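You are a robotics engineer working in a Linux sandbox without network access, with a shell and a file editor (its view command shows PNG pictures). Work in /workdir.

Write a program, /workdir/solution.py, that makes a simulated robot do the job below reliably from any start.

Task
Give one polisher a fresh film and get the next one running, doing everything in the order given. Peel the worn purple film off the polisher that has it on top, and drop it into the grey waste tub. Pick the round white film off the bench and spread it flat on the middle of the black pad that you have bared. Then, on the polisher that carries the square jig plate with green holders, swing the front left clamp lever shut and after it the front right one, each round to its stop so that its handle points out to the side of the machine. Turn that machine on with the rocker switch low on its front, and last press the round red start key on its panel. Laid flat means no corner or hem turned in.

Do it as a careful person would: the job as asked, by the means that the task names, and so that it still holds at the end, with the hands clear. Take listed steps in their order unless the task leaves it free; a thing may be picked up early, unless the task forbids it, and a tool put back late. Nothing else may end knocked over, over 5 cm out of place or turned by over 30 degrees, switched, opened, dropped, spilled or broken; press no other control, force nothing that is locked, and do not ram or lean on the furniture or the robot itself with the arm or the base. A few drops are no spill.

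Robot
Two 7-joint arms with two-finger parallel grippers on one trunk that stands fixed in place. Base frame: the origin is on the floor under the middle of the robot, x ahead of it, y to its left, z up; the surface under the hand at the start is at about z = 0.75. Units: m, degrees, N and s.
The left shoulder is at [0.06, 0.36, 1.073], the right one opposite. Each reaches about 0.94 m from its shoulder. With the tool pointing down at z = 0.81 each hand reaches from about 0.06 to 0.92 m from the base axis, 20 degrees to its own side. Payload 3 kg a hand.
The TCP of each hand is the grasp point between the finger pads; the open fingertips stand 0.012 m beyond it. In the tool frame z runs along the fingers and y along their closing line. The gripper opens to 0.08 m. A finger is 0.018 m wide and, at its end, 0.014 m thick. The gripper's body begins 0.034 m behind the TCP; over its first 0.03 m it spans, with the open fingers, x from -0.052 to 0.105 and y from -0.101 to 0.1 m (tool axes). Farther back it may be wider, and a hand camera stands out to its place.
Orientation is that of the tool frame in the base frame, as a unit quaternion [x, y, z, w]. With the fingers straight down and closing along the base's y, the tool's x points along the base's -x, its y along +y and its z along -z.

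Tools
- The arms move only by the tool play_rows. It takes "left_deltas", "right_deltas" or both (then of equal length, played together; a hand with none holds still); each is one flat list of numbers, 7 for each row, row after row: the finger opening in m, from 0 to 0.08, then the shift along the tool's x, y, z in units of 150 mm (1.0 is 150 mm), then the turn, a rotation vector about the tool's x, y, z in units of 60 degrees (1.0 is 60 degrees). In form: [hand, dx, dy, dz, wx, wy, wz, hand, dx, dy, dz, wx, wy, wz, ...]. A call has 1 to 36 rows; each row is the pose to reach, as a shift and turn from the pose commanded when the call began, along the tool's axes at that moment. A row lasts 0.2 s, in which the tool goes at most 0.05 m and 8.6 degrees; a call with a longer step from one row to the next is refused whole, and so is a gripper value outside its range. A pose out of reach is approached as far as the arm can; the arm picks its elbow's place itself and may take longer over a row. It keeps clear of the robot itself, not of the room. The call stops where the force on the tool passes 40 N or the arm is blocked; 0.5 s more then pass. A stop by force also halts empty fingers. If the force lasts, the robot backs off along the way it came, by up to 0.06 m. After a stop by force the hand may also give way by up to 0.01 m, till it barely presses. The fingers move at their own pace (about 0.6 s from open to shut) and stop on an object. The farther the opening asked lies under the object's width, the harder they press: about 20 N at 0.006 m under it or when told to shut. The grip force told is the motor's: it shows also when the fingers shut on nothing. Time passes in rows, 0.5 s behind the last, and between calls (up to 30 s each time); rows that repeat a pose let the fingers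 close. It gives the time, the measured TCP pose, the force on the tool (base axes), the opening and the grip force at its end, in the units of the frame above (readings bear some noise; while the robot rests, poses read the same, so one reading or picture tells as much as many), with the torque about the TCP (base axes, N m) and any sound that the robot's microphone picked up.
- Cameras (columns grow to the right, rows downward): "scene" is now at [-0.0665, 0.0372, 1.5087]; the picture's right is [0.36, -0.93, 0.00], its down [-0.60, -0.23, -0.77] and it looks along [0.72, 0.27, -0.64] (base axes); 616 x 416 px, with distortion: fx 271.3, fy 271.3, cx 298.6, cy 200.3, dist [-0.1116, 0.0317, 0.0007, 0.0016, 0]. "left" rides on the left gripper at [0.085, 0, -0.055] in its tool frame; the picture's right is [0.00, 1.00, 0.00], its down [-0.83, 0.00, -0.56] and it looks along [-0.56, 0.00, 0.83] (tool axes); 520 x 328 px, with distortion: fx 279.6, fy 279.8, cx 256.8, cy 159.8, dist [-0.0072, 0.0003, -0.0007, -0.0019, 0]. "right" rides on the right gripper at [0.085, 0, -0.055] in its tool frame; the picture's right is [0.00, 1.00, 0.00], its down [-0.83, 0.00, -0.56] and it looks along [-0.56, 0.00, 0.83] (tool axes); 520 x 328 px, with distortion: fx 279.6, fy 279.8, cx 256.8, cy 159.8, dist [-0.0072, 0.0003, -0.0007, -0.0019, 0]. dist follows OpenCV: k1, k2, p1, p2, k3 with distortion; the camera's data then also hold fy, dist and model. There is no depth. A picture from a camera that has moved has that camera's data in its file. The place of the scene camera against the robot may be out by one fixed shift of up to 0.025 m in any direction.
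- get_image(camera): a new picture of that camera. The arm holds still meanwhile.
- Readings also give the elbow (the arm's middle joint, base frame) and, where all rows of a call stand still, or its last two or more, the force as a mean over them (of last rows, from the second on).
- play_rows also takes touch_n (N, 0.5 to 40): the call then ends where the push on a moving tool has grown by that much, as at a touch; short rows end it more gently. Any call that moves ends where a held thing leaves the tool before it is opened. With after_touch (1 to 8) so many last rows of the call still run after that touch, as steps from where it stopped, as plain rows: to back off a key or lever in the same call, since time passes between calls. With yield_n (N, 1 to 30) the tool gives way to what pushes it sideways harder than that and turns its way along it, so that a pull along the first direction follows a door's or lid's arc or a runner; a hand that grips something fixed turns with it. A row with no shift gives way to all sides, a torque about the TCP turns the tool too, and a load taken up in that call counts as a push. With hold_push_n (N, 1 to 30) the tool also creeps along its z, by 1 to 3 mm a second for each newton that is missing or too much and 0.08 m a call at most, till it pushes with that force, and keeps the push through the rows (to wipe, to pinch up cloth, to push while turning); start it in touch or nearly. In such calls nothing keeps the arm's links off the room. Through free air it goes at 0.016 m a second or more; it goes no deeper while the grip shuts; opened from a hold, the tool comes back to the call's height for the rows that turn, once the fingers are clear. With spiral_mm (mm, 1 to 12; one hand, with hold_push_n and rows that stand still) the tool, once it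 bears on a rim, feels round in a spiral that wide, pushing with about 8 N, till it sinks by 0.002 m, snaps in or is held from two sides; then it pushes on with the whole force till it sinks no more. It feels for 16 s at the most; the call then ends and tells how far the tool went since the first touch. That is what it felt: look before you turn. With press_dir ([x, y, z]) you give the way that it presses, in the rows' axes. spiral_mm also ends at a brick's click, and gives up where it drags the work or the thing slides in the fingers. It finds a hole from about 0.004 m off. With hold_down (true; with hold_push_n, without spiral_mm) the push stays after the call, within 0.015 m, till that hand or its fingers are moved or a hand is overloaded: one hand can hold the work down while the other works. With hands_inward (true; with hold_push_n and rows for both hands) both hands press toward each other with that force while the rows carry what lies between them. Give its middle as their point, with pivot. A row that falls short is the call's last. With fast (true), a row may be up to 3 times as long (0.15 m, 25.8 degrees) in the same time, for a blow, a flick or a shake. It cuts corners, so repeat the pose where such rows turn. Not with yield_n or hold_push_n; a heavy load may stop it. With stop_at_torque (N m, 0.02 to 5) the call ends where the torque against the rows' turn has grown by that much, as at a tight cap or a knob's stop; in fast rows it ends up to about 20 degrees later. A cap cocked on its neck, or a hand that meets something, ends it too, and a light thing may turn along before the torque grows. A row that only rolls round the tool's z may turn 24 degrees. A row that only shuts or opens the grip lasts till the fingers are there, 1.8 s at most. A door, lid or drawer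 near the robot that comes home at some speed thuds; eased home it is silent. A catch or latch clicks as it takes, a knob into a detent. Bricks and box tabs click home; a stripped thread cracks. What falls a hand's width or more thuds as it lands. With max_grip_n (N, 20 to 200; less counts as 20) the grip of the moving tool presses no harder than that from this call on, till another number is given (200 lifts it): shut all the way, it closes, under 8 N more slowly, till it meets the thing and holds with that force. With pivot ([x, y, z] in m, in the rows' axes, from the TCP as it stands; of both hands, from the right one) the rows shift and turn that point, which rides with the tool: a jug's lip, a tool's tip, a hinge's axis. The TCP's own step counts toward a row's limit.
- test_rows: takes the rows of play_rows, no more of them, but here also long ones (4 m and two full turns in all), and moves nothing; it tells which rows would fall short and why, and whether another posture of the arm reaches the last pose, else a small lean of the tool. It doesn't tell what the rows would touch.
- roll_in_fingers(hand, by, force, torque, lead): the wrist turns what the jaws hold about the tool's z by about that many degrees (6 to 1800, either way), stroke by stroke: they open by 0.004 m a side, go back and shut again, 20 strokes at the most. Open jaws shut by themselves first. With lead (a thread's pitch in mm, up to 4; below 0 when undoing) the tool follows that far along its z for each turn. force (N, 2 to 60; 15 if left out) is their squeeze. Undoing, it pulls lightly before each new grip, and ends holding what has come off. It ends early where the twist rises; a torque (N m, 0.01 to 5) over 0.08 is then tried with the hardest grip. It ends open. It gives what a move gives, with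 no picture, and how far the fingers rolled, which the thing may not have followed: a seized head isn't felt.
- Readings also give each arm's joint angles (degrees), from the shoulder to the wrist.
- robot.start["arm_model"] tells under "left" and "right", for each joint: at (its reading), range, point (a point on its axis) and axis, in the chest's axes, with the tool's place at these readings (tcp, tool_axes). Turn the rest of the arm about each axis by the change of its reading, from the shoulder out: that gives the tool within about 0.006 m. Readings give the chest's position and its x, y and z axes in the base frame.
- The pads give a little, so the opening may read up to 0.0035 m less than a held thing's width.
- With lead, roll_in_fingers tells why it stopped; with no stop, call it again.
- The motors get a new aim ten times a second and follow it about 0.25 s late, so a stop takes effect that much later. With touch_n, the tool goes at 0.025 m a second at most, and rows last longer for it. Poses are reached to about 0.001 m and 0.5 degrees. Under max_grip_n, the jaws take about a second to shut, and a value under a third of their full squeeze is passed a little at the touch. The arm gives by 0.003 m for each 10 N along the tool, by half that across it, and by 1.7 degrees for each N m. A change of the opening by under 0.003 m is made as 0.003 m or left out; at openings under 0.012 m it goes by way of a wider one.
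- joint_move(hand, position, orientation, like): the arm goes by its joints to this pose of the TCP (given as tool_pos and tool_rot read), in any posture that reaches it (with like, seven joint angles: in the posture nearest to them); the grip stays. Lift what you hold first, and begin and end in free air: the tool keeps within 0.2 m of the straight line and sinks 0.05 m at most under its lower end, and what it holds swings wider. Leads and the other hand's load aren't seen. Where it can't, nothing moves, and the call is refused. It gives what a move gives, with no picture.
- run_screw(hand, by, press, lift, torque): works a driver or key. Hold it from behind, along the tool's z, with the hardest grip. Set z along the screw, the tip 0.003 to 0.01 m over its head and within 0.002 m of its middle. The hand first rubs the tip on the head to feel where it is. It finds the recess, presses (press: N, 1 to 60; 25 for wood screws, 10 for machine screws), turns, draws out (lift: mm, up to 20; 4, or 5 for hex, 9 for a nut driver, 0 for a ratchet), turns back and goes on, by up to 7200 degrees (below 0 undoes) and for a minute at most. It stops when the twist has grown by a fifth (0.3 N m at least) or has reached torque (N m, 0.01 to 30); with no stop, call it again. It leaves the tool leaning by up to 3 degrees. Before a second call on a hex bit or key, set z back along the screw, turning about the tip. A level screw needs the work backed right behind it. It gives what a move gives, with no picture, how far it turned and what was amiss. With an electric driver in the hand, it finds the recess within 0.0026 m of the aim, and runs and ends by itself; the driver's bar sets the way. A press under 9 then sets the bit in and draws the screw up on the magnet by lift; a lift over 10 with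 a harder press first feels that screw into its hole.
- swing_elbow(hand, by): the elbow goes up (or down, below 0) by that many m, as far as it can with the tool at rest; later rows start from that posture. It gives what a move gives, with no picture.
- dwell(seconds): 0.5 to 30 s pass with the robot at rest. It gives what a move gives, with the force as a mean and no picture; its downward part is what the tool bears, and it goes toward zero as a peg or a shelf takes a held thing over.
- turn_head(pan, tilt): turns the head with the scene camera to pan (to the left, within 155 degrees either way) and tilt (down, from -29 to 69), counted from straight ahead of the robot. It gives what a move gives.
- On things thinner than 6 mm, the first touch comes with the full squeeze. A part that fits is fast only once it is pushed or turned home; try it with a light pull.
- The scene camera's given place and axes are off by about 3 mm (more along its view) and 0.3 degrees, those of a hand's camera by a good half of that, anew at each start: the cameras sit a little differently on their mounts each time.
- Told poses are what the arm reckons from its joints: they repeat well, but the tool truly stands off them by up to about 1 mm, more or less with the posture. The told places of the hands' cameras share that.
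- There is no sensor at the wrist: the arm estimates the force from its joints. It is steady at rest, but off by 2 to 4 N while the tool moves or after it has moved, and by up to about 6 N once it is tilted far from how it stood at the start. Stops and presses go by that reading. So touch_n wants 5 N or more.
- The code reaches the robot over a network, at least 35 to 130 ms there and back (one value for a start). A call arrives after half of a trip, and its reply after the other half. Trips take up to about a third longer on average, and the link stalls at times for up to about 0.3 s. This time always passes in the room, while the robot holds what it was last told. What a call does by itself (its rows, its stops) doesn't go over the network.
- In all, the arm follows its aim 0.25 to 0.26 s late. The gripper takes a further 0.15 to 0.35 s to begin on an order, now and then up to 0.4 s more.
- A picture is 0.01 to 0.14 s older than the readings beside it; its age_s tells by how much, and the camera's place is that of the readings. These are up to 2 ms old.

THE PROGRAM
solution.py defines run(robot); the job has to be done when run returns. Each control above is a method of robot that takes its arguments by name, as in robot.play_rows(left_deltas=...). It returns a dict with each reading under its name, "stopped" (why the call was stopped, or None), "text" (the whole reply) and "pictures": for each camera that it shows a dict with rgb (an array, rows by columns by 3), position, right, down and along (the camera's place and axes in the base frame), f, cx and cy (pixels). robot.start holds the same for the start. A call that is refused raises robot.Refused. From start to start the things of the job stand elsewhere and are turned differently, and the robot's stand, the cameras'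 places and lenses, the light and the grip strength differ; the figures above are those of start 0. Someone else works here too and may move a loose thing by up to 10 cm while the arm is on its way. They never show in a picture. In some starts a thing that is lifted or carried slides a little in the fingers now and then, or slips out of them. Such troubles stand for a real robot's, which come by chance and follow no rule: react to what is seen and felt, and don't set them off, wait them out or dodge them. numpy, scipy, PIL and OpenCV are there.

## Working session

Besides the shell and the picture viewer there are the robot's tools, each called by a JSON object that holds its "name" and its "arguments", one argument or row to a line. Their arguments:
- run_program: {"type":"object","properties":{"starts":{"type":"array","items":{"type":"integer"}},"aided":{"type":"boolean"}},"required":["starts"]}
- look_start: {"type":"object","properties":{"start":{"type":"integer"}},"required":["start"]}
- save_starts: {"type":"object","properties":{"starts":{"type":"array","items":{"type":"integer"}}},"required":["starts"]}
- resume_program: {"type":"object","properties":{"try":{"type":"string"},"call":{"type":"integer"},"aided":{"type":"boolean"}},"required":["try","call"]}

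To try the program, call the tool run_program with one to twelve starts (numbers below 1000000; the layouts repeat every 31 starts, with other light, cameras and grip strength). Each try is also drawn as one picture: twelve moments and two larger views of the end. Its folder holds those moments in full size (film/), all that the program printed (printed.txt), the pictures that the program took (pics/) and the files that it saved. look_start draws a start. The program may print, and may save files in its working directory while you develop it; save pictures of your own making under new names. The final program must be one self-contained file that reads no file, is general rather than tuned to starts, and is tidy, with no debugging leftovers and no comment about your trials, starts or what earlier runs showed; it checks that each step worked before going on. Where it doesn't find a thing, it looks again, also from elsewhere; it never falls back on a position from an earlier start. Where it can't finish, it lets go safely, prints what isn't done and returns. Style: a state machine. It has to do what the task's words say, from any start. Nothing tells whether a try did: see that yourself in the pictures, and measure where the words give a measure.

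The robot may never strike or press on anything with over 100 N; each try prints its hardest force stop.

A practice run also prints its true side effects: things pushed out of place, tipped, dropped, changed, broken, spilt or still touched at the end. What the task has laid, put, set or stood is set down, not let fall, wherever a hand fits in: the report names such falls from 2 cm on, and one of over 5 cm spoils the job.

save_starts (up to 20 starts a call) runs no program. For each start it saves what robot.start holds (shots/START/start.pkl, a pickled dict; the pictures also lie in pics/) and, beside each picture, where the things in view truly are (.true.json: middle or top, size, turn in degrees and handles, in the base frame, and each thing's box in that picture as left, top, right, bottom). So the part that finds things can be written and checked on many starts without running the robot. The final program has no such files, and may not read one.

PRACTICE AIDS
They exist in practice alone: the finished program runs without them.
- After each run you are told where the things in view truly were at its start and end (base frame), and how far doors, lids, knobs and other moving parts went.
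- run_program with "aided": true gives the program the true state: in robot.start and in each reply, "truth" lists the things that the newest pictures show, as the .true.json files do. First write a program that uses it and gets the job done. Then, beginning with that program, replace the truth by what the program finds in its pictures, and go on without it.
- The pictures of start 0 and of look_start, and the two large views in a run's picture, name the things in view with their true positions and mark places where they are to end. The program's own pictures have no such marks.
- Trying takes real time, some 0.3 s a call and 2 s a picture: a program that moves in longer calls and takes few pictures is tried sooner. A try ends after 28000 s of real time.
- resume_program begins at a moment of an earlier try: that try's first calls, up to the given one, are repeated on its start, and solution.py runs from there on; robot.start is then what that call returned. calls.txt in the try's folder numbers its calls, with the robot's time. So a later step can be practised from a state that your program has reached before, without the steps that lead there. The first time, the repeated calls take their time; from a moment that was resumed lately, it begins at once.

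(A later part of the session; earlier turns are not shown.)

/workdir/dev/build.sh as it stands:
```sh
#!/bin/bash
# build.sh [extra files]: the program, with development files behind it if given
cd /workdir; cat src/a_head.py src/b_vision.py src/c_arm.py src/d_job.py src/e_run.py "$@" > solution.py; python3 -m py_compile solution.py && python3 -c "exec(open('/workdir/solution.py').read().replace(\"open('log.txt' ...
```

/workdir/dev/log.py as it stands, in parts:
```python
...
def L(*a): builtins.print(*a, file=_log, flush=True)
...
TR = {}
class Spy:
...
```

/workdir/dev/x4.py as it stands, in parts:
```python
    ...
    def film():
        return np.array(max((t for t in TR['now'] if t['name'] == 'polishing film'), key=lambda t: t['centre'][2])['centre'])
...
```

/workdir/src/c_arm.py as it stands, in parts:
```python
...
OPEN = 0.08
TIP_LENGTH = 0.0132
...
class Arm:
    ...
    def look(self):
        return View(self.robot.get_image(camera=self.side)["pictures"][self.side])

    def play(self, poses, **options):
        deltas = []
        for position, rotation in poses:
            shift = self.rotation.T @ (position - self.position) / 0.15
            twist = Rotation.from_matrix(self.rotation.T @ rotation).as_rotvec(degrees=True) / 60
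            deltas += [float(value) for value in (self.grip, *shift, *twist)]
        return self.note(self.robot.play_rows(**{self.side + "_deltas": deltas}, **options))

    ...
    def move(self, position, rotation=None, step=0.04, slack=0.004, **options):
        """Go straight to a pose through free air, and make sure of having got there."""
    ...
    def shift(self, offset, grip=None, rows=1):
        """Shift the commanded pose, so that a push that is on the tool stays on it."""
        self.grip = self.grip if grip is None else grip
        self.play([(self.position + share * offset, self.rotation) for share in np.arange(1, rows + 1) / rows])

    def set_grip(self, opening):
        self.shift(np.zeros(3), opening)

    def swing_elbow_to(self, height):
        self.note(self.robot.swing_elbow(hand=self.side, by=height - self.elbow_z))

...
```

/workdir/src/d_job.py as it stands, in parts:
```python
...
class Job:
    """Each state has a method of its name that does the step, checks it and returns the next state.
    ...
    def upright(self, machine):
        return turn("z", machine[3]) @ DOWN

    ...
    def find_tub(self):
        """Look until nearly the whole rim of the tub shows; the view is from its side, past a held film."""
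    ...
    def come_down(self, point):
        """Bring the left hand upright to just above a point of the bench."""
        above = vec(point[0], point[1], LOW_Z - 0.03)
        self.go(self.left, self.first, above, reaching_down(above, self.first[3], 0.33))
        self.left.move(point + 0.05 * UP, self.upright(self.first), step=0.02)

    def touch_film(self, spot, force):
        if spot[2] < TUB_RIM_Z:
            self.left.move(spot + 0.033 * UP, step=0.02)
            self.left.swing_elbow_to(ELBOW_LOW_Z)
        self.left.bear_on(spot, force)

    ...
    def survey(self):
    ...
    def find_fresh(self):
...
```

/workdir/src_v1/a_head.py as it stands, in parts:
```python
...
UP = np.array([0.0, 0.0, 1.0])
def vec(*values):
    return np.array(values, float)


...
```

```bash
cd /workdir; for f in runs/*/log.txt; do if grep -q 'STATE centre' $f; then echo $f; awk '/STATE pick/{p=1} /STATE left_lever/{p=0} p' $f | grep -E ' g 0\.0(6[5-9]|5[3-6]|4[0-3]|3[0-2]|29)|STATE lay' | sed 's/.* F/F/; s/ q \[[^]]*\]//' | awk '/STATE lay/{exit} {a[NR]=$0} END{for(i=NR-4;i<=NR;i++)print "   ",a[i]}' | cut -c1-150; awk '/STATE centre/{p=1} /STATE left_lever/{p=0} p' $f | grep 'film \[' | tail -1 | sed 's/.*film/  final film/'; fi; done 2>/dev/null; cat dev/e9.py dev/e10.py | head -90
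```

```text
runs/017_start13/log.txt
    F [1.0, 1.3, 4.3] g 0.0563    film [0.441, 0.488, 0.76] top 0.779 c [9, -9, -10, -10] o 0.86
    F [1.9, 1.7, 3.4] g 0.0413    film [0.443, 0.489, 0.763] top 0.789 c [5, -12, -13, -12] o 0.62
    F [0.1, 1.6, -0.5] g 0.0314    film [0.439, 0.492, 0.764] top 0.798 c [9, -12, 2, -14] o 0.65
    F [0.3, 1.3, -2.1] g 0.0314    film [0.438, 0.494, 0.815] top 0.873 c [-25, -28, 27, 21] o 0.62
    
  final film [0.711, 0.47, 1.022] top 1.027 c [5, 2, -2, -3] o 1.00
runs/017_start22/log.txt
    F [0.0, 1.9, 7.4] g 0.056    film [0.293, 0.468, 0.75] top 0.750 c [0, 0, 0, 0] o 1.00
    F [-0.2, 1.4, 3.2] g 0.0428    film [0.292, 0.468, 0.75] top 0.750 c [0, 0, 0, 0] o 1.00
    F [-0.2, 1.7, -1.0] g 0.032    film [0.292, 0.468, 0.75] top 0.750 c [0, 0, 0, 0] o 1.00
    F [0.6, 1.5, -0.7] g 0.032    film [0.292, 0.468, 0.75] top 0.750 c [0, 0, 0, 0] o 1.00
    
  final film [0.292, 0.468, 0.75] top 0.750 c [0, 0, 0, 0] o 1.00
runs/017_start5/log.txt
    F [-2.1, 0.3, -1.4] g 0.0556    film [0.388, 0.398, 0.75] top 0.750 c [0, 0, 0, 0] o 1.00
    F [-1.9, 0.3, -1.4] g 0.0426    film [0.388, 0.397, 0.75] top 0.750 c [0, 0, 0, 0] o 1.00
    F [-2.2, -0.4, -1.3] g 0.0316    film [0.388, 0.397, 0.75] top 0.750 c [0, 0, 0, 0] o 1.00
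    F [-0.2, 0.2, -2.5] g 0.0316    film [0.388, 0.397, 0.75] top 0.750 c [0, 0, 0, 0] o 1.00
    
  final film [0.383, 0.393, 0.75] top 0.750 c [0, 0, 0, 0] o 1.00
runs/020_start22/log.txt
    F [1.0, 1.7, 2.8] g 0.0548    film [0.291, 0.457, 0.759] top 0.780 c [-9, -9, -8, -7] o 0.87
    F [1.0, 1.9, 5.4] g 0.0412    film [0.291, 0.458, 0.761] top 0.783 c [-11, -10, -10, -10] o 0.72
    F [0.9, 2.2, -0.2] g 0.0322    film [0.291, 0.454, 0.765] top 0.792 c [-13, -13, -13, -12] o 0.73
    F [0.8, 0.4, -1.4] g 0.032    film [0.29, 0.453, 0.795] top 0.825 c [-15, -13, -9, -5] o 0.66
    
  final film [0.56, 0.468, 1.023] top 1.030 c [1, 3, 3, -2] o 1.00
runs/027_start2/log.txt
    F [-2.6, -0.1, 6.3] g 0.0552    film [0.34, 0.399, 0.755] top 0.772 c [8, -5, -5, -5] o 0.84
    F [-1.7, -0.1, 5.1] g 0.0412    film [0.34, 0.401, 0.757] top 0.780 c [17, -7, -7, -7] o 0.73
    F [-1.6, 0.7, 0.3] g 0.0314    film [0.341, 0.399, 0.764] top 0.781 c [-2, -14, -14, -14] o 0.67
    F [-0.7, -1.0, -0.5] g 0.0313    film [0.341, 0.399, 0.786] top 0.810 c [-11, -11, -21, -21] o 0.48
    
  final film [0.612, 0.419, 1.022] top 1.028 c [4, -2, 2, -3] o 1.00
runs/027_start22/log.txt
    F [0.0, 1.8, 5.9] g 0.0544    film [0.289, 0.449, 0.755] top 0.776 c [10, -5, -5, -5] o 0.87
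    F [0.4, 1.5, 6.1] g 0.0418    film [0.289, 0.448, 0.757] top 0.781 c [9, -7, -7, -6] o 0.76
    F [0.4, 2.4, -1.2] g 0.032    film [0.29, 0.449, 0.764] top 0.784 c [-1, -14, -13, -9] o 0.66
    F [-0.6, 0.9, -1.4] g 0.032    film [0.289, 0.451, 0.784] top 0.804 c [-12, -14, -13, -21] o 0.59
    
  final film [0.561, 0.471, 1.023] top 1.029 c [4, -4, 1, -4] o 1.00
runs/027_start5/log.txt
    F [-0.7, 1.0, 8.0] g 0.0548    film [0.391, 0.399, 0.756] top 0.768 c [-6, 9, 9, -6] o 0.84
    F [0.0, 1.5, 5.0] g 0.041    film [0.391, 0.399, 0.758] top 0.776 c [-8, 7, 16, -8] o 0.71
    F [-0.6, 1.4, 0.3] g 0.0311    film [0.392, 0.402, 0.761] top 0.789 c [-9, 5, 4, -11] o 0.72
    F [-1.0, 1.7, -1.5] g 0.0311    film [0.391, 0.401, 0.779] top 0.810 c [-4, 3, -17, -21] o 0.63
    
  final film [0.66, 0.419, 1.022] top 1.030 c [-2, -2, 5, 8] o 1.00
runs/027_start6/log.txt
    F [-0.3, -0.1, 5.7] g 0.056    film [0.491, 0.406, 0.754] top 0.764 c [-4, -4, -4, -4] o 0.99
    F [1.2, 0.3, 5.5] g 0.0426    film [0.49, 0.408, 0.755] top 0.768 c [-5, -4, -5, -3] o 0.90
    F [0.6, 0.5, -0.1] g 0.0298    film [0.49, 0.407, 0.76] top 0.780 c [-10, -10, -9, -10] o 0.77
    F [0.0, 0.2, -0.8] g 0.0318    film [0.49, 0.404, 0.777] top 0.796 c [-17, -11, -7, -20] o 0.74
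    
  final film [0.763, 0.42, 1.019] top 1.019 c [0, 0, 0, 0] o 1.00
def quat(R): return [float(x) for x in Rot.from_matrix(R).as_quat()]
def jm(b,h,p,R,like):
    return b.note(b.r.joint_move(hand=h, position=[float(x) for x in p], orientation=quat(R), like=[float(x) for x in like]))
def near(b,name,p):
    c=b.things(name)
    return min(c,key=lambda t:np.linalg.norm(V(*t['centre'])-p)) if c else None
def lever(b,M,name,side,a0,a1):
    piv=M+Rz(-0.9)@V(-0.094,0.094*side,0); s=np.sign(a1-a0)
    def at(a,back=0.0,z=1.056):
        yaw=np.clip(a-180,-25,60); u=Rz(a-0.9)@V(1,0,0); t=Rz(a-0.9)@V(0,s,0); R=Rz(yaw-0.9)@DOWN
        sup=0.009*abs(R[:,0]@t)+0.015*abs(R[:,1]@t)
        p=piv+0.042*u-(0.009+sup+back)*t; p[2]=z
        return p,R
    b.move('right',*at(a0,0.008,1.12),grip=0.0,hold=2); b.pic('right')
    b.move('right',*at(a0,0.008),step=0.015,hold=1); b.show('right','down'); b.pic('right')
    for k,(u,v) in enumerate([(0,0.3),(0.3,0.6),(0.6,0.9)]):
        b.path('right',[at(a0+(a1-a0)*f) for f in np.linspace(u,v,5)]); b.show('right','arc'); b.pic('right'); print(near(b,name,piv))
    r=b.path('right',[at(a1+s*f) for f in np.linspace(-10,15,6)],touch_n=10); b.show('right','stop'); print(r['text']); b.pic('right'); print(near(b,name,piv))
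    b.path('right',[at(a1,0.006),at(a1,0.006,1.12)],step=0.02); b.pic('right'); print(near(b,name,piv))
def run(robot):
    b=Bot(robot)
    seat=V(*b.things('first polisher pad seat')[0]['top']); M=seat+V(-0.001,-0.4915,0); M[2]=0
    b.move('left',V(0.45,0.5,1.25),DOWN)
    lever(b,M,'front left clamp lever',1,225,110)
    lever(b,M,'front right clamp lever',-1,163.5,278.5)
    b.move('right',V(0.42,-0.36,1.13),DOWN,grip=0.08)
    R=Rz(20)@Ry(-35)@DOWN
    jm(b,'right',V(0.47,-0.36,0.95),R,[-70,65,67,145,-138,45,85]); b.show('right','jm'); b.pic('scene'); b.pic('right')
    for lean in (25,35,45,60):
        R=Rz(20)@Ry(-lean)@DOWN
        b.move('right',V(0.54,-0.36,0.86),R,hold=1)
        b.move('right',V(0.54,-0.36,0.755),R,touch_n=6,step=0.01); b.show('right','bench lean %d'%lean)
        b.move('right',V(0.54,-0.36,0.86),R)
    R=Rz(20)@Ry(-35)@DOWN; tip=R@V(-0.009,0.047,0.012)
    rk=M+Rz(-0.9)@V(-0.175,-0.088,0.787); key=M+Rz(-0.9)@V(-0.151,-0.0545,0.87)
    b.move('right',rk+V(-0.04,0,0.02)-tip,R,hold=1); b.show('right','pre'); b.pic('right')
    b.move('right',rk+V(-0.015,0,0)-tip,R,hold=1); b.show('right','pre'); b.pic('right'); b.pic('scene')
    r=b.move('right',rk+V(0.012,0,0)-tip,R,touch_n=8,step=0.005); b.show('right','rocker'); print(r['text'], b.pose('right')[0]+tip-M); b.pic('right'); print(near(b,'mains switch',rk))
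    b.move('right',rk+V(-0.04,0,0.0)-tip,R); b.pic('right')
    ax=V(0.905,-0.014,-0.426)
    b.move('right',key-0.03*ax-tip,R,hold=1); b.pic('right')
    r=b.move('right',key+0.01*ax-tip,R,touch_n=6,step=0.005); b.show('right','key'); print(r['text'], b.pose('right')[0]+tip-M); b.pic('right'); print(near(b,'start key',key))
    b.move('right',key-0.04*ax-tip,R); b.pic('right')
    print(b.note(robot.dwell(seconds=1))['text'])
    b.move('right',key+V(-0.08,0,0.2)-tip,R); b.pic('right'); b.pic('scene')
def run(robot):
    b = Bot(robot); sid=start_id(robot)
    F,shuts,out={12:(5,(0.072,0.064,0.056,0.048),0),0:(10,(0.07,0.06,0.052),0),4:(10,(0.07,0.06,0.048),0),5:(8,(0.07,0.06,0.05),1),2:(8,(0.07,0.06,0.05),1),22:(8,(0.07,0.06,0.05),1)}[sid]
    fs = sorted([V(*t['centre']) for t in b.things('polishing film')], key=lambda p: p[2]); w, seat = fs[0], fs[-1]
    tub=b.things('waste water tub')[0]; tc=V(*tub['centre']); yaw=(tub['yaw']+90)%180-90; yaw-=np.clip(yaw,-35,35)
    b.move('right',V(0.45,-0.4,1.25),DOWN)
    b.move('left',V(seat[0]-0.03,seat[1],1.15),DOWN,grip=0.08); b.pic('left')
    b.path('left',[(seat+V(0,0,0.07),DOWN),(seat+V(0,0,0.017),DOWN)],step=0.02,hold=1)
    still(b,0.08,6,hold_push_n=15); films(b,'press')
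    still(b,0.04,1,hold_push_n=15); films(b,'shut')
    still(b,0.0,2); films(b,'shut')
    b.move('left',seat+V(0,0,0.12),DOWN,step=0.015); films(b,'up'); b.pic('left')
    rad=tc-V(0.06,0.36,0); rad[2]=0; r=np.linalg.norm(rad); lean=np.clip((0.37-r)*220,0,25)
    R=Rot.from_rotvec(np.cross(V(0,0,1),rad/r)*np.radians(lean)).as_matrix()@Rz(yaw)@DOWN
    b.path('left',[(V(w[0]+0.07,seat[1]-0.03,1.14),DOWN),(V(tc[0],tc[1],1.05),R)]); films(b,'over'); Q(b,'over'); b.pic('left')
    b.move('left',V(tc[0],tc[1],0.85),R,step=0.025); films(b,'in'); Q(b,'in'); b.pic('left')
    still(b,0.08,3); films(b,'open')
    b.move('left',V(tc[0],tc[1],1.05),R); b.pic('left'); films(b,'tub',tc)
    b.move('left',V(w[0]+0.04,w[1],1.1),DOWN); Q(b,'hi')
    if out:
        jm(b,'left',V(w[0]+0.04,w[1],1.1),DOWN,[-115,72,110,152,-60,90,38]); Q(b,'jm')
    b.pic('left'); w=films(b,'white',w)
    b.move('left',V(w[0]+0.04,w[1],0.92),DOWN); Q(b,'mid'); b.pic('left')
    b.path('left',[(w+V(0,0,0.06),DOWN),(w+V(0,0,0.017),DOWN)],step=0.02,hold=1); Q(b,'low')
    still(b,0.08,6,hold_push_n=F); films(b,'press')
    for g in shuts: still(b,g,1,hold_push_n=F); films(b,'shut')
    b.pic('left')
    b.move('left',b.pose('left')[0]+V(0,0,0.004),DOWN); films(b,'lift')
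    still(b,0.032); films(b,'shut')
    b.move('left',w+V(0,0,0.07),DOWN,step=0.008); films(b,'up'); b.pic('left')
    b.path('left',[(V(w[0]+0.04,w[1],0.92),DOWN),(V(w[0]+0.04,w[1],1.13),DOWN),(V(seat[0],seat[1],1.13),DOWN)],step=0.025); films(b,'carry'); Q(b,'carry'); b.pic('left')
    for z in (0.06,0.045,0.035,0.025,0.018):
        b.move('left',seat+V(0,0,z),DOWN,step=0.006); films(b,'down')
    b.pic('left')
    for g in (0.044,0.056,0.068,0.08): still(b,g); films(b,'open')
    b.pic('left')
    b.move('left',V(seat[0]-0.03,seat[1],1.15),DOWN,step=0.02); b.pic('left'); films(b,'laid',seat); print('seat',seat)
```

```bash
cd /workdir; cat > dev/x8.py <<'E'
def run(robot):
    spy = Spy(robot); spy.verbose = False; job = Job(spy); job.survey(); job.find_tub(); job.find_fresh(); a = job.left
    sid = {(0.49, 0.4): 0, (0.49, 0.45): 1, (0.54, 0.4): 2, (0.44, 0.45): 3}[tuple(round(v, 2) for v in job.film[:2].tolist())]
    open0 = (0.08, 0.07, 0.06, 0.05)[sid]
    def T():
        return min((t for t in TR['now'] if t['name'] == 'polishing film'), key=lambda t: np.linalg.norm(np.array(t['centre']) - a.position))
    def S(): t = T(); return 'z%.0f top%.0f c%s o%.2f' % ((t['centre'][2] - 0.75) * 1e3, (t['top_z'] - 0.75) * 1e3, [round((c[2] - t['centre'][2]) * 1e3) for c in t['own_corners']], t['lies_open'])
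    home = job.film.copy(); job.come_down(home); a.look()
    for d, more in ((0.012, 0.011), (0.017, 0.011), (0.022, 0.011), (0.022, 0.018), (0.028, 0.011), (0.034, 0.011)):
        if open0 - d - more < 0.012: break
        c = np.array(T()['centre']); c[2] = 0.75
        a.grip = open0; a.move(c + 0.04 * UP); job.touch_film(c, 4)
        n = int(np.ceil(d / 0.013))
        for k in range(1, n + 1): a.set_grip(open0 - d * k / n)
        s = S(); a.shift(0.006 * UP, open0 - d - more); s += ' | ' + S()
        a.move(c + 0.05 * UP, step=0.01); s += ' | ' + S()
        a.move(c + vec(0, 0, 0.13)); a.move(c + vec(-0.03, -0.1, 0.15)); a.move(home + 0.13 * UP); s += ' | ' + S()
        a.move(home + 0.04 * UP, step=0.012); a.set_grip(min(OPEN, a.grip + 0.018)); a.set_grip(OPEN); a.move(home + 0.06 * UP); a.look()
        L('X', open0, d, more, s, '| END', S())
E
dev/build.sh dev/log.py dev/x8.py
```

```text
built
```

{"name": "run_program", "arguments": {
  "starts": [0,1,12,9],
  "aided": true
}}

```text
start 0: the program ran to its end; ended at 149 s after 116 calls; force stops 0; side effects: none; picture: runs/028_start0/film.png
truly, at the start (base frame, m): polishing film middle [0.762, 0.419, 1.019], its own corners [[0.717, 0.464, 1.019], [0.717, 0.374, 1.019], [0.807, 0.374, 1.019], [0.807, 0.464, 1.019]], 100% lying open; waste water tub middle [0.478, 0.047, 0.8], turned 105.0 degrees; polishing film middle [0.49, 0.4, 0.75], its own corners [[0.445, 0.445, 0.75], [0.445, 0.355, 0.75], [0.535, 0.355, 0.75], [0.535, 0.445, 0.75]], 100% lying open; first polisher pad seat top [0.762, 0.419, 1.019], turned -90.0 degrees; front left clamp lever middle [0.658, 0.014, 1.043], turned to 115.0 degrees (shut 0.0, open 115.0); front right clamp lever middle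 [0.652, -0.162, 1.043], turned to 115.0 degrees (shut 0.0, open 115.0); mains switch middle [0.589, -0.152, 0.785], turned to -12.0 degrees (shut -12.0, open 12.0); start key middle [0.609, -0.125, 0.87], slid to -0.0 (shut 0.0, open 0.001); front right clamp lever middle [0.647, 0.324, 1.043], turned to 112.0 degrees (shut 0.0, open 115.0); front left clamp lever middle [0.651, 0.501, 1.043], turned to 115.0 degrees (shut 0.0, open 115.0); rubber polishing pad middle [0.762, 0.419, 1.016], turned -90.0 degrees; platen middle [0.762, 0.419, 1.008], turned to -0.0 degrees (shut 0.0, open 360.0); back right clamp lever middle [0.863, 0.325, 1.043], turned to 115.0 degrees (shut 0.0, open 115.0); back left clamp lever middle [0.861, 0.502, 1.043], turned to 115.0 degrees (shut 0.0, open 115.0); green-holder polishing jig middle [0.761, -0.073, 1.029], turned -91.0 degrees; start key middle [0.604, 0.361, 0.87], slid to -0.0 (shut 0.0, open 0.001)
truly, at the end (base frame, m): polishing film middle [0.762, 0.419, 1.019], its own corners [[0.717, 0.464, 1.019], [0.717, 0.374, 1.019], [0.807, 0.374, 1.019], [0.807, 0.464, 1.019]], 100% lying open; waste water tub middle [0.478, 0.047, 0.8], turned 105.0 degrees; polishing film middle [0.492, 0.399, 0.75], its own corners [[0.44, 0.435, 0.75], [0.456, 0.347, 0.75], [0.545, 0.363, 0.75], [0.528, 0.452, 0.75]], 100% lying open; first polisher pad seat top [0.762, 0.419, 1.019], turned -90.0 degrees; front left clamp lever middle [0.658, 0.014, 1.043], turned to 115.0 degrees (shut 0.0, open 115.0); front right clamp lever middle [0.652, -0.162, 1.043], turned to 115.0 degrees (shut 0.0, open 115.0); mains switch middle [0.589, -0.152, 0.785], turned to -12.0 degrees (shut -12.0, open 12.0); start key middle [0.609, -0.125,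 0.87], slid to -0.0 (shut 0.0, open 0.001); mains switch middle [0.584, 0.334, 0.785], turned to 12.0 degrees (shut -12.0, open 12.0); masking tape roll middle [0.644, 0.223, 0.76], turned -60.0 degrees; first fibre polisher middle [0.73, 0.416, 0.912], turned -90.0 degrees; front right clamp lever middle [0.647, 0.324, 1.043], turned to 112.0 degrees (shut 0.0, open 115.0); front left clamp lever middle [0.651, 0.501, 1.043], turned to 115.0 degrees (shut 0.0, open 115.0); bottle cap middle [0.613, 0.117, 0.902], turned -70.0 degrees; platen middle [0.762, 0.419, 1.008], turned to -0.0 degrees (shut 0.0, open 360.0); rubber polishing pad middle [0.762, 0.419, 1.016], turned -90.0 degrees
truly, parts that move: front left clamp lever turns from 0 (shut) to 115 (open) degrees: 115 at the start, 115 to 115 on the way, 115 at the end; front right clamp lever turns from 0 (shut) to 115 (open) degrees: 115 at the start, 115 to 115 on the way, 115 at the end; mains switch turns from -12 (shut) to 12 (open) degrees: -12 at the start, -12 to -12 on the way, -12 at the end; start key slides from 0 (shut) to 1 (open) mm: -0 at the start, -0 to -0 on the way, -0 at the end; front right clamp lever turns from 0 (shut) to 115 (open) degrees: 112 at the start, 112 to 112 on the way, 112 at the end; front left clamp lever turns from 0 (shut) to 115 (open) degrees: 115 at the start, 115 to 115 on the way, 115 at the end; platen turns from 0 (shut) to 360 (open) degrees: -0 at the start, -0 to -0 on the way, -0 at the end; back right clamp lever turns from 0 (shut) to 115 (open) degrees: 115 at the start, 115 to 115 on the way, 115 at the end

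start 1: the program ran to its end; ended at 147 s after 116 calls; force stops 0; side effects: none; picture: runs/028_start1/film.png
truly, at the start (base frame, m): polishing film middle [0.762, 0.469, 1.019], its own corners [[0.717, 0.514, 1.019], [0.717, 0.424, 1.019], [0.807, 0.424, 1.019], [0.807, 0.514, 1.019]], 100% lying open; waste water tub middle [0.455, 0.167, 0.8], turned -83.0 degrees; polishing film middle [0.49, 0.45, 0.75], its own corners [[0.445, 0.495, 0.75], [0.445, 0.405, 0.75], [0.535, 0.405, 0.75], [0.535, 0.495, 0.75]], 100% lying open; first polisher pad seat top [0.762, 0.469, 1.019], turned -90.0 degrees; front left clamp lever middle [0.658, 0.064, 1.043], turned to 115.0 degrees (shut 0.0, open 115.0); front right clamp lever middle [0.652, -0.112, 1.043], turned to 115.0 degrees (shut 0.0, open 115.0); mains switch middle [0.589, -0.102, 0.785], turned to -12.0 degrees (shut -12.0, open 12.0); start key middle [0.609, -0.075, 0.87], slid to -0.0 (shut 0.0, open 0.001); front right clamp lever middle [0.647, 0.374, 1.043], turned to 112.0 degrees (shut 0.0, open 115.0); green-holder polishing jig middle [0.761, -0.023, 1.029], turned -91.0 degrees; back right clamp lever middle [0.851, -0.131, 1.043], turned to 0.0 degrees (shut 0.0, open 115.0); front left clamp lever middle [0.651, 0.551, 1.043], turned to 115.0 degrees (shut 0.0, open 115.0); clear key middle [0.609, -0.053, 0.87], slid to -0.0 (shut 0.0, open 0.001); jog key middle [0.61, -0.03, 0.87], slid to -0.0 (shut 0.0, open 0.001); back left clamp lever middle [0.858, 0.084, 1.043], turned to 0.0 degrees (shut 0.0, open 115.0)
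truly, at the end (base frame, m): polishing film middle [0.762, 0.469, 1.019], its own corners [[0.717, 0.514, 1.019], [0.717, 0.424, 1.019], [0.807, 0.424, 1.019], [0.807, 0.514, 1.019]], 100% lying open; waste water tub middle [0.455, 0.167, 0.8], turned -83.0 degrees; polishing film middle [0.498, 0.453, 0.754], its own corners [[0.456, 0.5, 0.751], [0.449, 0.414, 0.754], [0.538, 0.405, 0.751], [0.546, 0.494, 0.751]], 100% lying open; first polisher pad seat top [0.762, 0.469, 1.019], turned -90.0 degrees; front left clamp lever middle [0.658, 0.064, 1.043], turned to 115.0 degrees (shut 0.0, open 115.0); front right clamp lever middle [0.652, -0.112, 1.043], turned to 115.0 degrees (shut 0.0, open 115.0); mains switch middle [0.589, -0.102, 0.785], turned to -12.0 degrees (shut -12.0, open 12.0); start key middle [0.609, -0.075, 0.87], slid to -0.0 (shut 0.0, open 0.001); mains switch middle [0.584, 0.384, 0.785], turned to 12.0 degrees (shut -12.0, open 12.0); masking tape roll middle [0.644, 0.273, 0.76], turned -60.0 degrees; first fibre polisher middle [0.73, 0.466, 0.912], turned -90.0 degrees; front right clamp lever middle [0.647, 0.374, 1.043], turned to 112.0 degrees (shut 0.0, open 115.0); front left clamp lever middle [0.651, 0.551, 1.043], turned to 115.0 degrees (shut 0.0, open 115.0); platen middle [0.762, 0.469, 1.008], turned to -0.0 degrees (shut 0.0, open 360.0); rubber polishing pad middle [0.762, 0.469, 1.016], turned -90.0 degrees; rubber polishing pad middle [0.798, 0.224, 0.815], turned -93.0 degrees
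truly, parts that move: front left clamp lever turns from 0 (shut) to 115 (open) degrees: 115 at the start, 115 to 115 on the way, 115 at the end; front right clamp lever turns from 0 (shut) to 115 (open) degrees: 115 at the start, 115 to 115 on the way, 115 at the end; mains switch turns from -12 (shut) to 12 (open) degrees: -12 at the start, -12 to -12 on the way, -12 at the end; start key slides from 0 (shut) to 1 (open) mm: -0 at the start, -0 to -0 on the way, -0 at the end; front right clamp lever turns from 0 (shut) to 115 (open) degrees: 112 at the start, 112 to 112 on the way, 112 at the end; back right clamp lever turns from 0 (shut) to 115 (open) degrees: 0 at the start, 0 to 0 on the way, 0 at the end; front left clamp lever turns from 0 (shut) to 115 (open) degrees: 115 at the start, 115 to 115 on the way, 115 at the end; clear key slides from 0 (shut) to 1 (open) mm: -0 at the start, -0 to -0 on the way, -0 at the end

start 12: the program ran to its end; ended at 144 s after 115 calls; force stops 0; side effects: none; picture: runs/028_start12/film.png
truly, at the start (base frame, m): polishing film middle [0.812, 0.419, 1.019], its own corners [[0.767, 0.464, 1.019], [0.767, 0.374, 1.019], [0.857, 0.374, 1.019], [0.857, 0.464, 1.019]], 100% lying open; waste water tub middle [0.525, 0.062, 0.8], turned -3.0 degrees; polishing film middle [0.54, 0.4, 0.75], its own corners [[0.495, 0.445, 0.75], [0.495, 0.355, 0.75], [0.585, 0.355, 0.75], [0.585, 0.445, 0.75]], 100% lying open; first polisher pad seat top [0.812, 0.419, 1.019], turned -90.0 degrees; front left clamp lever middle [0.708, 0.014, 1.043], turned to 115.0 degrees (shut 0.0, open 115.0); front right clamp lever middle [0.702, -0.162, 1.043], turned to 115.0 degrees (shut 0.0, open 115.0);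 mains switch middle [0.639, -0.152, 0.785], turned to -12.0 degrees (shut -12.0, open 12.0); start key middle [0.659, -0.125, 0.87], slid to -0.0 (shut 0.0, open 0.001); front right clamp lever middle [0.697, 0.324, 1.043], turned to 112.0 degrees (shut 0.0, open 115.0); front left clamp lever middle [0.701, 0.501, 1.043], turned to 115.0 degrees (shut 0.0, open 115.0); green-holder polishing jig middle [0.811, -0.073, 1.029], turned -91.0 degrees; rubber polishing pad middle [0.812, 0.419, 1.016], turned -90.0 degrees; platen middle [0.812, 0.419, 1.008], turned to -0.0 degrees (shut 0.0, open 360.0)
truly, at the end (base frame, m): polishing film middle [0.812, 0.419, 1.019], its own corners [[0.767, 0.464, 1.019], [0.767, 0.374, 1.019], [0.857, 0.374, 1.019], [0.857, 0.464, 1.019]], 100% lying open; waste water tub middle [0.525, 0.062, 0.8], turned -3.0 degrees; polishing film middle [0.535, 0.4, 0.758], its own corners [[0.478, 0.426, 0.751], [0.509, 0.343, 0.755], [0.592, 0.378, 0.752], [0.558, 0.456, 0.77]], 100% lying open; first polisher pad seat top [0.812, 0.419, 1.019], turned -90.0 degrees; front left clamp lever middle [0.708, 0.014, 1.043], turned to 115.0 degrees (shut 0.0, open 115.0); front right clamp lever middle [0.702, -0.162, 1.043], turned to 115.0 degrees (shut 0.0, open 115.0); mains switch middle [0.639, -0.152, 0.785], turned to -12.0 degrees (shut -12.0, open 12.0); start key middle [0.659, -0.125, 0.87], slid to -0.0 (shut 0.0, open 0.001); mains switch middle [0.634, 0.334, 0.785], turned to 12.0 degrees (shut -12.0, open 12.0); masking tape roll middle [0.694, 0.223, 0.76], turned -60.0 degrees; first fibre polisher middle [0.78, 0.416, 0.912], turned -90.0 degrees; front right clamp lever middle [0.697, 0.324, 1.043], turned to 112.0 degrees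 (shut 0.0, open 115.0); front left clamp lever middle [0.701, 0.501, 1.043], turned to 115.0 degrees (shut 0.0, open 115.0); bottle cap middle [0.663, 0.117, 0.902], turned -70.0 degrees; platen middle [0.812, 0.419, 1.008], turned to -0.0 degrees (shut 0.0, open 360.0); rubber polishing pad middle [0.812, 0.419, 1.016], turned -90.0 degrees
truly, parts that move: front left clamp lever turns from 0 (shut) to 115 (open) degrees: 115 at the start, 115 to 115 on the way, 115 at the end; front right clamp lever turns from 0 (shut) to 115 (open) degrees: 115 at the start, 115 to 115 on the way, 115 at the end; mains switch turns from -12 (shut) to 12 (open) degrees: -12 at the start, -12 to -12 on the way, -12 at the end; start key slides from 0 (shut) to 1 (open) mm: -0 at the start, -0 to -0 on the way, -0 at the end; front right clamp lever turns from 0 (shut) to 115 (open) degrees: 112 at the start, 112 to 112 on the way, 112 at the end; front left clamp lever turns from 0 (shut) to 115 (open) degrees: 115 at the start, 115 to 115 on the way, 115 at the end; platen turns from 0 (shut) to 360 (open) degrees: -0 at the start, -0 to -0 on the way, -0 at the end; down key slides from 0 (shut) to 1 (open) mm: -0 at the start, -0 to -0 on the way, -0 at the end

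start 9: the program ran to its end; ended at 84 s after 62 calls; force stops 0; side effects: none; picture: runs/028_start9/film.png
truly, at the start (base frame, m): polishing film middle [0.712, 0.469, 1.019], its own corners [[0.667, 0.514, 1.019], [0.667, 0.424, 1.019], [0.757, 0.424, 1.019], [0.757, 0.514, 1.019]], 100% lying open; waste water tub middle [0.421, 0.17, 0.8], turned -6.0 degrees; polishing film middle [0.44, 0.45, 0.75], its own corners [[0.395, 0.495, 0.75], [0.395, 0.405, 0.75], [0.485, 0.405, 0.75], [0.485, 0.495, 0.75]], 100% lying open; first polisher pad seat top [0.712, 0.469, 1.019], turned -90.0 degrees; front left clamp lever middle [0.608, 0.064, 1.043], turned to 115.0 degrees (shut 0.0, open 115.0); front right clamp lever middle [0.602, -0.112, 1.043], turned to 115.0 degrees (shut 0.0, open 115.0); mains switch middle [0.539, -0.102, 0.785], turned to -12.0 degrees (shut -12.0, open 12.0); start key middle [0.559, -0.075, 0.87], slid to -0.0 (shut 0.0, open 0.001); front right clamp lever middle [0.597, 0.374, 1.043], turned to 112.0 degrees (shut 0.0, open 115.0); front left clamp lever middle [0.601, 0.551, 1.043], turned to 115.0 degrees (shut 0.0, open 115.0); rubber polishing pad middle [0.712, 0.469, 1.016], turned -90.0 degrees; platen middle [0.712, 0.469, 1.008], turned to -0.0 degrees (shut 0.0, open 360.0); green-holder polishing jig middle [0.711, -0.023, 1.029], turned -91.0 degrees; start key middle [0.554, 0.411, 0.87], slid to -0.0 (shut 0.0, open 0.001); clear key middle [0.554, 0.434, 0.87], slid to -0.0 (shut 0.0, open 0.001); platen middle [0.718, -0.02, 1.008], turned to 0.0 degrees (shut 0.0, open 360.0)
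truly, at the end (base frame, m): polishing film middle [0.712, 0.469, 1.019], its own corners [[0.667, 0.514, 1.019], [0.667, 0.424, 1.019], [0.757, 0.424, 1.019], [0.757, 0.514, 1.019]], 100% lying open; waste water tub middle [0.421, 0.17, 0.8], turned -6.0 degrees; polishing film middle [0.442, 0.45, 0.753], its own corners [[0.397, 0.495, 0.753], [0.397, 0.406, 0.754], [0.486, 0.405, 0.754], [0.486, 0.494, 0.75]], 100% lying open; first polisher pad seat top [0.712, 0.469, 1.019], turned -90.0 degrees; front left clamp lever middle [0.608, 0.064, 1.043], turned to 115.0 degrees (shut 0.0, open 115.0); front right clamp lever middle [0.602, -0.112, 1.043], turned to 115.0 degrees (shut 0.0, open 115.0); mains switch middle [0.539, -0.102, 0.785], turned to -12.0 degrees (shut -12.0, open 12.0); start key middle [0.559, -0.075, 0.87], slid to -0.0 (shut 0.0, open 0.001); mains switch middle [0.534, 0.384, 0.785], turned to 12.0 degrees (shut -12.0, open 12.0); masking tape roll middle [0.594, 0.273, 0.76], turned -60.0 degrees; first fibre polisher middle [0.68, 0.466, 0.912], turned -90.0 degrees; front right clamp lever middle [0.597, 0.374, 1.043], turned to 112.0 degrees (shut 0.0, open 115.0); front left clamp lever middle [0.601, 0.551, 1.043], turned to 115.0 degrees (shut 0.0, open 115.0); platen middle [0.712, 0.469, 1.008], turned to -0.0 degrees (shut 0.0, open 360.0); rubber polishing pad middle [0.712, 0.469, 1.016], turned -90.0 degrees; rubber polishing pad middle [0.748, 0.247, 0.815], turned -93.0 degrees
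truly, parts that move: front left clamp lever turns from 0 (shut) to 115 (open) degrees: 115 at the start, 115 to 115 on the way, 115 at the end; front right clamp lever turns from 0 (shut) to 115 (open) degrees: 115 at the start, 115 to 115 on the way, 115 at the end; mains switch turns from -12 (shut) to 12 (open) degrees: -12 at the start, -12 to -12 on the way, -12 at the end; start key slides from 0 (shut) to 1 (open) mm: -0 at the start, -0 to -0 on the way, -0 at the end; front right clamp lever turns from 0 (shut) to 115 (open) degrees: 112 at the start, 112 to 112 on the way, 112 at the end; front left clamp lever turns from 0 (shut) to 115 (open) degrees: 115 at the start, 115 to 115 on the way, 115 at the end; platen turns from 0 (shut) to 360 (open) degrees: -0 at the start, -0 to -0 on the way, -0 at the end; clear key slides from 0 (shut) to 1 (open) mm: -0 at the start, -0 to -0 on the way, -0 at the end
```

```bash
cd /workdir; grep -h '^X' runs/028_start{0,1,12,9}/log.txt | cut -c1-260
```

```text
X 0.08 0.012 0.011 z2 top6 c[-2, -2, -2, -2] o1.00 | z0 top0 c[0, 0, 0, 0] o1.00 | z0 top0 c[0, 0, 0, 0] o1.00 | z0 top0 c[0, 0, 0, 0] o1.00 | END z0 top0 c[0, 0, 0, 0] o1.00
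X 0.08 0.017 0.011 z7 top21 c[-7, -7, -7, -7] o0.91 | z0 top0 c[0, 0, 0, 0] o1.00 | z0 top0 c[0, 0, 0, 0] o1.00 | z0 top0 c[0, 0, 0, 0] o1.00 | END z0 top0 c[0, 0, 0, 0] o1.00
X 0.08 0.022 0.011 z8 top24 c[-8, -8, -8, -8] o0.88 | z16 top35 c[-16, -16, -15, -16] o0.76 | z47 top67 c[-16, -18, -12, -12] o0.66 | z127 top148 c[-17, -18, -12, -12] o0.68 | END z0 top1 c[0, 0, 0, 0] o1.00
X 0.08 0.022 0.018 z8 top24 c[-8, -8, -8, -8] o0.87 | z18 top37 c[-18, -17, -17, -17] o0.71 | z45 top68 c[-13, -22, -11, -10] o0.66 | z126 top149 c[-13, -22, -11, -10] o0.64 | END z0 top1 c[0, 0, 0, 0] o1.00
X 0.08 0.028 0.011 z9 top26 c[-9, -9, -9, -8] o0.80 | z15 top36 c[-14, -15, -14, -15] o0.74 | z45 top69 c[-15, -25, -3, -14] o0.64 | z124 top149 c[-15, -24, -3, -14] o0.63 | END z0 top0 c[0, 0, 0, 0] o1.00
X 0.08 0.034 0.011 z10 top29 c[-10, -9, -10, -9] o0.75 | z18 top37 c[-14, -18, -12, -18] o0.66 | z47 top69 c[-10, -23, -6, -18] o0.55 | z126 top151 c[-3, -17, -13, -26] o0.55 | END z0 top1 c[0, 0, 0, 0] o1.00
X 0.07 0.012 0.011 z4 top15 c[-4, -4, -4, -4] o0.99 | z0 top0 c[0, 0, 0, 0] o1.00 | z0 top0 c[0, 0, 0, 0] o1.00 | z0 top0 c[0, 0, 0, 0] o1.00 | END z0 top0 c[0, 0, 0, 0] o1.00
X 0.07 0.017 0.011 z6 top22 c[-6, -6, -6, -6] o0.92 | z2 top12 c[-1, 7, -2, -2] o1.00 | z2 top12 c[-1, 7, -2, -2] o1.00 | z2 top12 c[-1, 7, -2, -2] o1.00 | END z2 top12 c[-1, 7, -2, -2] o1.00
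X 0.07 0.022 0.011 z7 top23 c[-7, -6, -7, -7] o0.87 | z2 top12 c[-1, 4, -1, -1] o1.00 | z2 top12 c[-1, 4, -1, -1] o1.00 | z2 top12 c[-1, 4, -1, -1] o1.00 | END z2 top12 c[-1, 4, -1, -1] o1.00
X 0.07 0.022 0.018 z7 top24 c[-7, -5, -7, -7] o0.86 | z11 top46 c[-11, -10, -10, -7] o0.74 | z40 top76 c[-20, -21, -3, -1] o0.63 | z117 top165 c[-28, -30, 9, 10] o0.60 | END z3 top12 c[-2, 5, -2, -2] o1.00
X 0.07 0.028 0.011 z7 top27 c[-7, -7, -7, -7] o0.79 | z12 top42 c[-12, -12, -10, -12] o0.75 | z39 top91 c[-34, -33, 13, 16] o0.57 | z119 top171 c[-34, -32, 14, 16] o0.57 | END z4 top17 c[-3, 9, -3, -2] o1.00
X 0.07 0.034 0.011 z8 top31 c[-8, -8, -7, -8] o0.74 | z11 top47 c[-10, -11, -9, -4] o0.70 | z40 top81 c[-27, -21, -2, 6] o0.59 | z119 top159 c[-29, -18, 0, 2] o0.60 | END z4 top15 c[-3, 0, -3, -3] o1.00
X 0.06 0.012 0.011 z5 top16 c[-4, -5, -5, -5] o0.96 | z9 top36 c[-8, -9, -9, -9] o0.89 | z0 top0 c[0, 0, 0, 0] o1.00 | z0 top0 c[0, 0, 0, 0] o1.00 | END z0 top0 c[0, 0, 0, 0] o1.00
X 0.06 0.017 0.011 z6 top23 c[-6, -6, -6, -6] o0.89 | z11 top30 c[-11, -11, -11, -11] o0.81 | z38 top57 c[-14, -18, -19, -7] o0.63 | z117 top137 c[-14, -17, -19, -6] o0.61 | END z1 top4 c[0, -1, 0, 1] o1.00
X 0.06 0.022 0.011 z6 top24 c[-6, -6, -6, -6] o0.87 | z11 top30 c[-11, -11, -11, -11] o0.75 | z39 top61 c[-12, -13, -14, -18] o0.61 | z119 top142 c[-11, -13, -13, -18] o0.61 | END z2 top5 c[-2, 2, 0, 0] o1.00
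X 0.06 0.022 0.018 z6 top21 c[-6, -4, -6, 3] o0.85 | z12 top32 c[-11, -12, -12, -11] o0.68 | z39 top63 c[-8, -19, -12, -23] o0.48 | z119 top143 c[-7, -18, -12, -23] o0.48 | END z2 top5 c[1, -2, 0, 2] o1.00
X 0.06 0.028 0.011 z7 top26 c[-4, -2, -7, 5] o0.80 | z12 top34 c[-3, -12, -11, -12] o0.69 | z39 top63 c[5, -23, -2, -28] o0.56 | z119 top143 c[5, -23, -2, -27] o0.56 | END z1 top4 c[2, -1, 1, 3] o1.00
X 0.06 0.034 0.011 z8 top37 c[13, -2, 7, -8] o0.77 | z11 top49 c[26, -9, 5, -9] o0.69 | z39 top92 c[44, 7, -14, -31] o0.55 | z117 top173 c[46, -4, -27, -26] o0.55 | END z8 top25 c[-7, -3, -6, 12] o1.00
X 0.05 0.012 0.011 z3 top16 c[-3, 1, -3, -3] o0.96 | z1 top6 c[-1, -1, 1, 1] o1.00 | z1 top6 c[-1, -1, 1, 1] o1.00 | z1 top6 c[-1, -1, 1, 1] o1.00 | END z1 top6 c[-1, -1, 1, 1] o1.00
X 0.05 0.017 0.011 z4 top19 c[-4, -3, -4, 3] o0.90 | z6 top23 c[-6, -6, -6, -6] o0.90 | z33 top53 c[-12, -8, -13, -8] o0.76 | z113 top133 c[-12, -8, -13, -8] o0.75 | END z4 top14 c[0, 1, -1, 0] o1.00
X 0.05 0.022 0.011 z5 top18 c[-5, -3, -5, 1] o0.86 | z6 top25 c[-6, -5, -6, -5] o0.82 | z33 top57 c[-10, -11, -13, -11] o0.66 | z113 top136 c[-11, -11, -13, -11] o0.66 | END z3 top14 c[0, 1, 1, -3] o1.00
```

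```bash
cd /workdir; cat > dev/x9.py <<'E'
def run(robot):
    spy = Spy(robot); spy.verbose = False; job = Job(spy); job.survey(); job.find_tub(); job.find_fresh(); a = job.left
    def T():
        return min((t for t in TR['now'] if t['name'] == 'polishing film'), key=lambda t: np.linalg.norm(np.array(t['centre']) - a.position))
    def S(): t = T(); return 't%.0f c%s o%.2f' % ((t['top_z'] - 0.75) * 1e3, ','.join(str(round((c[2] - 0.75) * 1e3)) for c in t['own_corners']), t['lies_open'])
    home = job.film.copy(); job.come_down(home); a.look()
    a.move(home + 0.033 * UP); a.swing_elbow_to(1.12); L('X', [int(q) for q in spy.last['left_joint angles']])
    for depth, off in ((0.001, (0, 0)), (0.001, (0.003, 0)), (0.001, (0, 0.003)), (0.0015, (0, 0)), (0.002, (0, 0)), (0.002, (-0.004, 0.003)), (0.003, (0, 0))):
        c = np.array(T()['centre']) + vec(*off, 0); c[2] = 0.75
        a.grip = OPEN; R = job.upright(job.first); touching = c + TIP_LENGTH * UP
        a.move(touching + 0.01 * UP, R, step=0.01, touch_n=15); free = a.push; tq = np.array(spy.last['left_ft_torque'])
        r = a.play([(touching + h * UP, R) for h in [0.007, 0.004, 0.001] + [-depth] * 3])
        s = 'z%.1f F %.1f/%.1f' % ((a.position[2] - touching[2]) * 1e3, r.get('left_mean force', [0, 0, 99])[2] - free, a.push - free)
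        r = a.play([(a.position, a.rotation)] * 3); s += ' %.1f/%.1f' % (r.get('left_mean force', [0, 0, 99])[2] - free, a.push - free)
        s += ' tilt %s tq %s' % (Rotation.from_matrix(a.rotation @ R.T).as_rotvec(degrees=True)[:2].round(2), (np.array(r['left_ft_torque']) - tq)[:2].round(2))
        s += ' | ' + S()
        for g in (0.068, 0.054): a.set_grip(g); s += ' | F%.0f ' % (a.push - free) + S()
        a.shift(0.006 * UP, 0.039); a.move(c + 0.04 * UP, R, step=0.01); s += ' | UP ' + S()
        a.move(home + 0.036 * UP, step=0.012); a.set_grip(0.057); a.set_grip(OPEN); a.look()
        L('X', depth, off, s, '| END', S())
E
dev/build.sh dev/log.py dev/x9.py
```

```text
built
```

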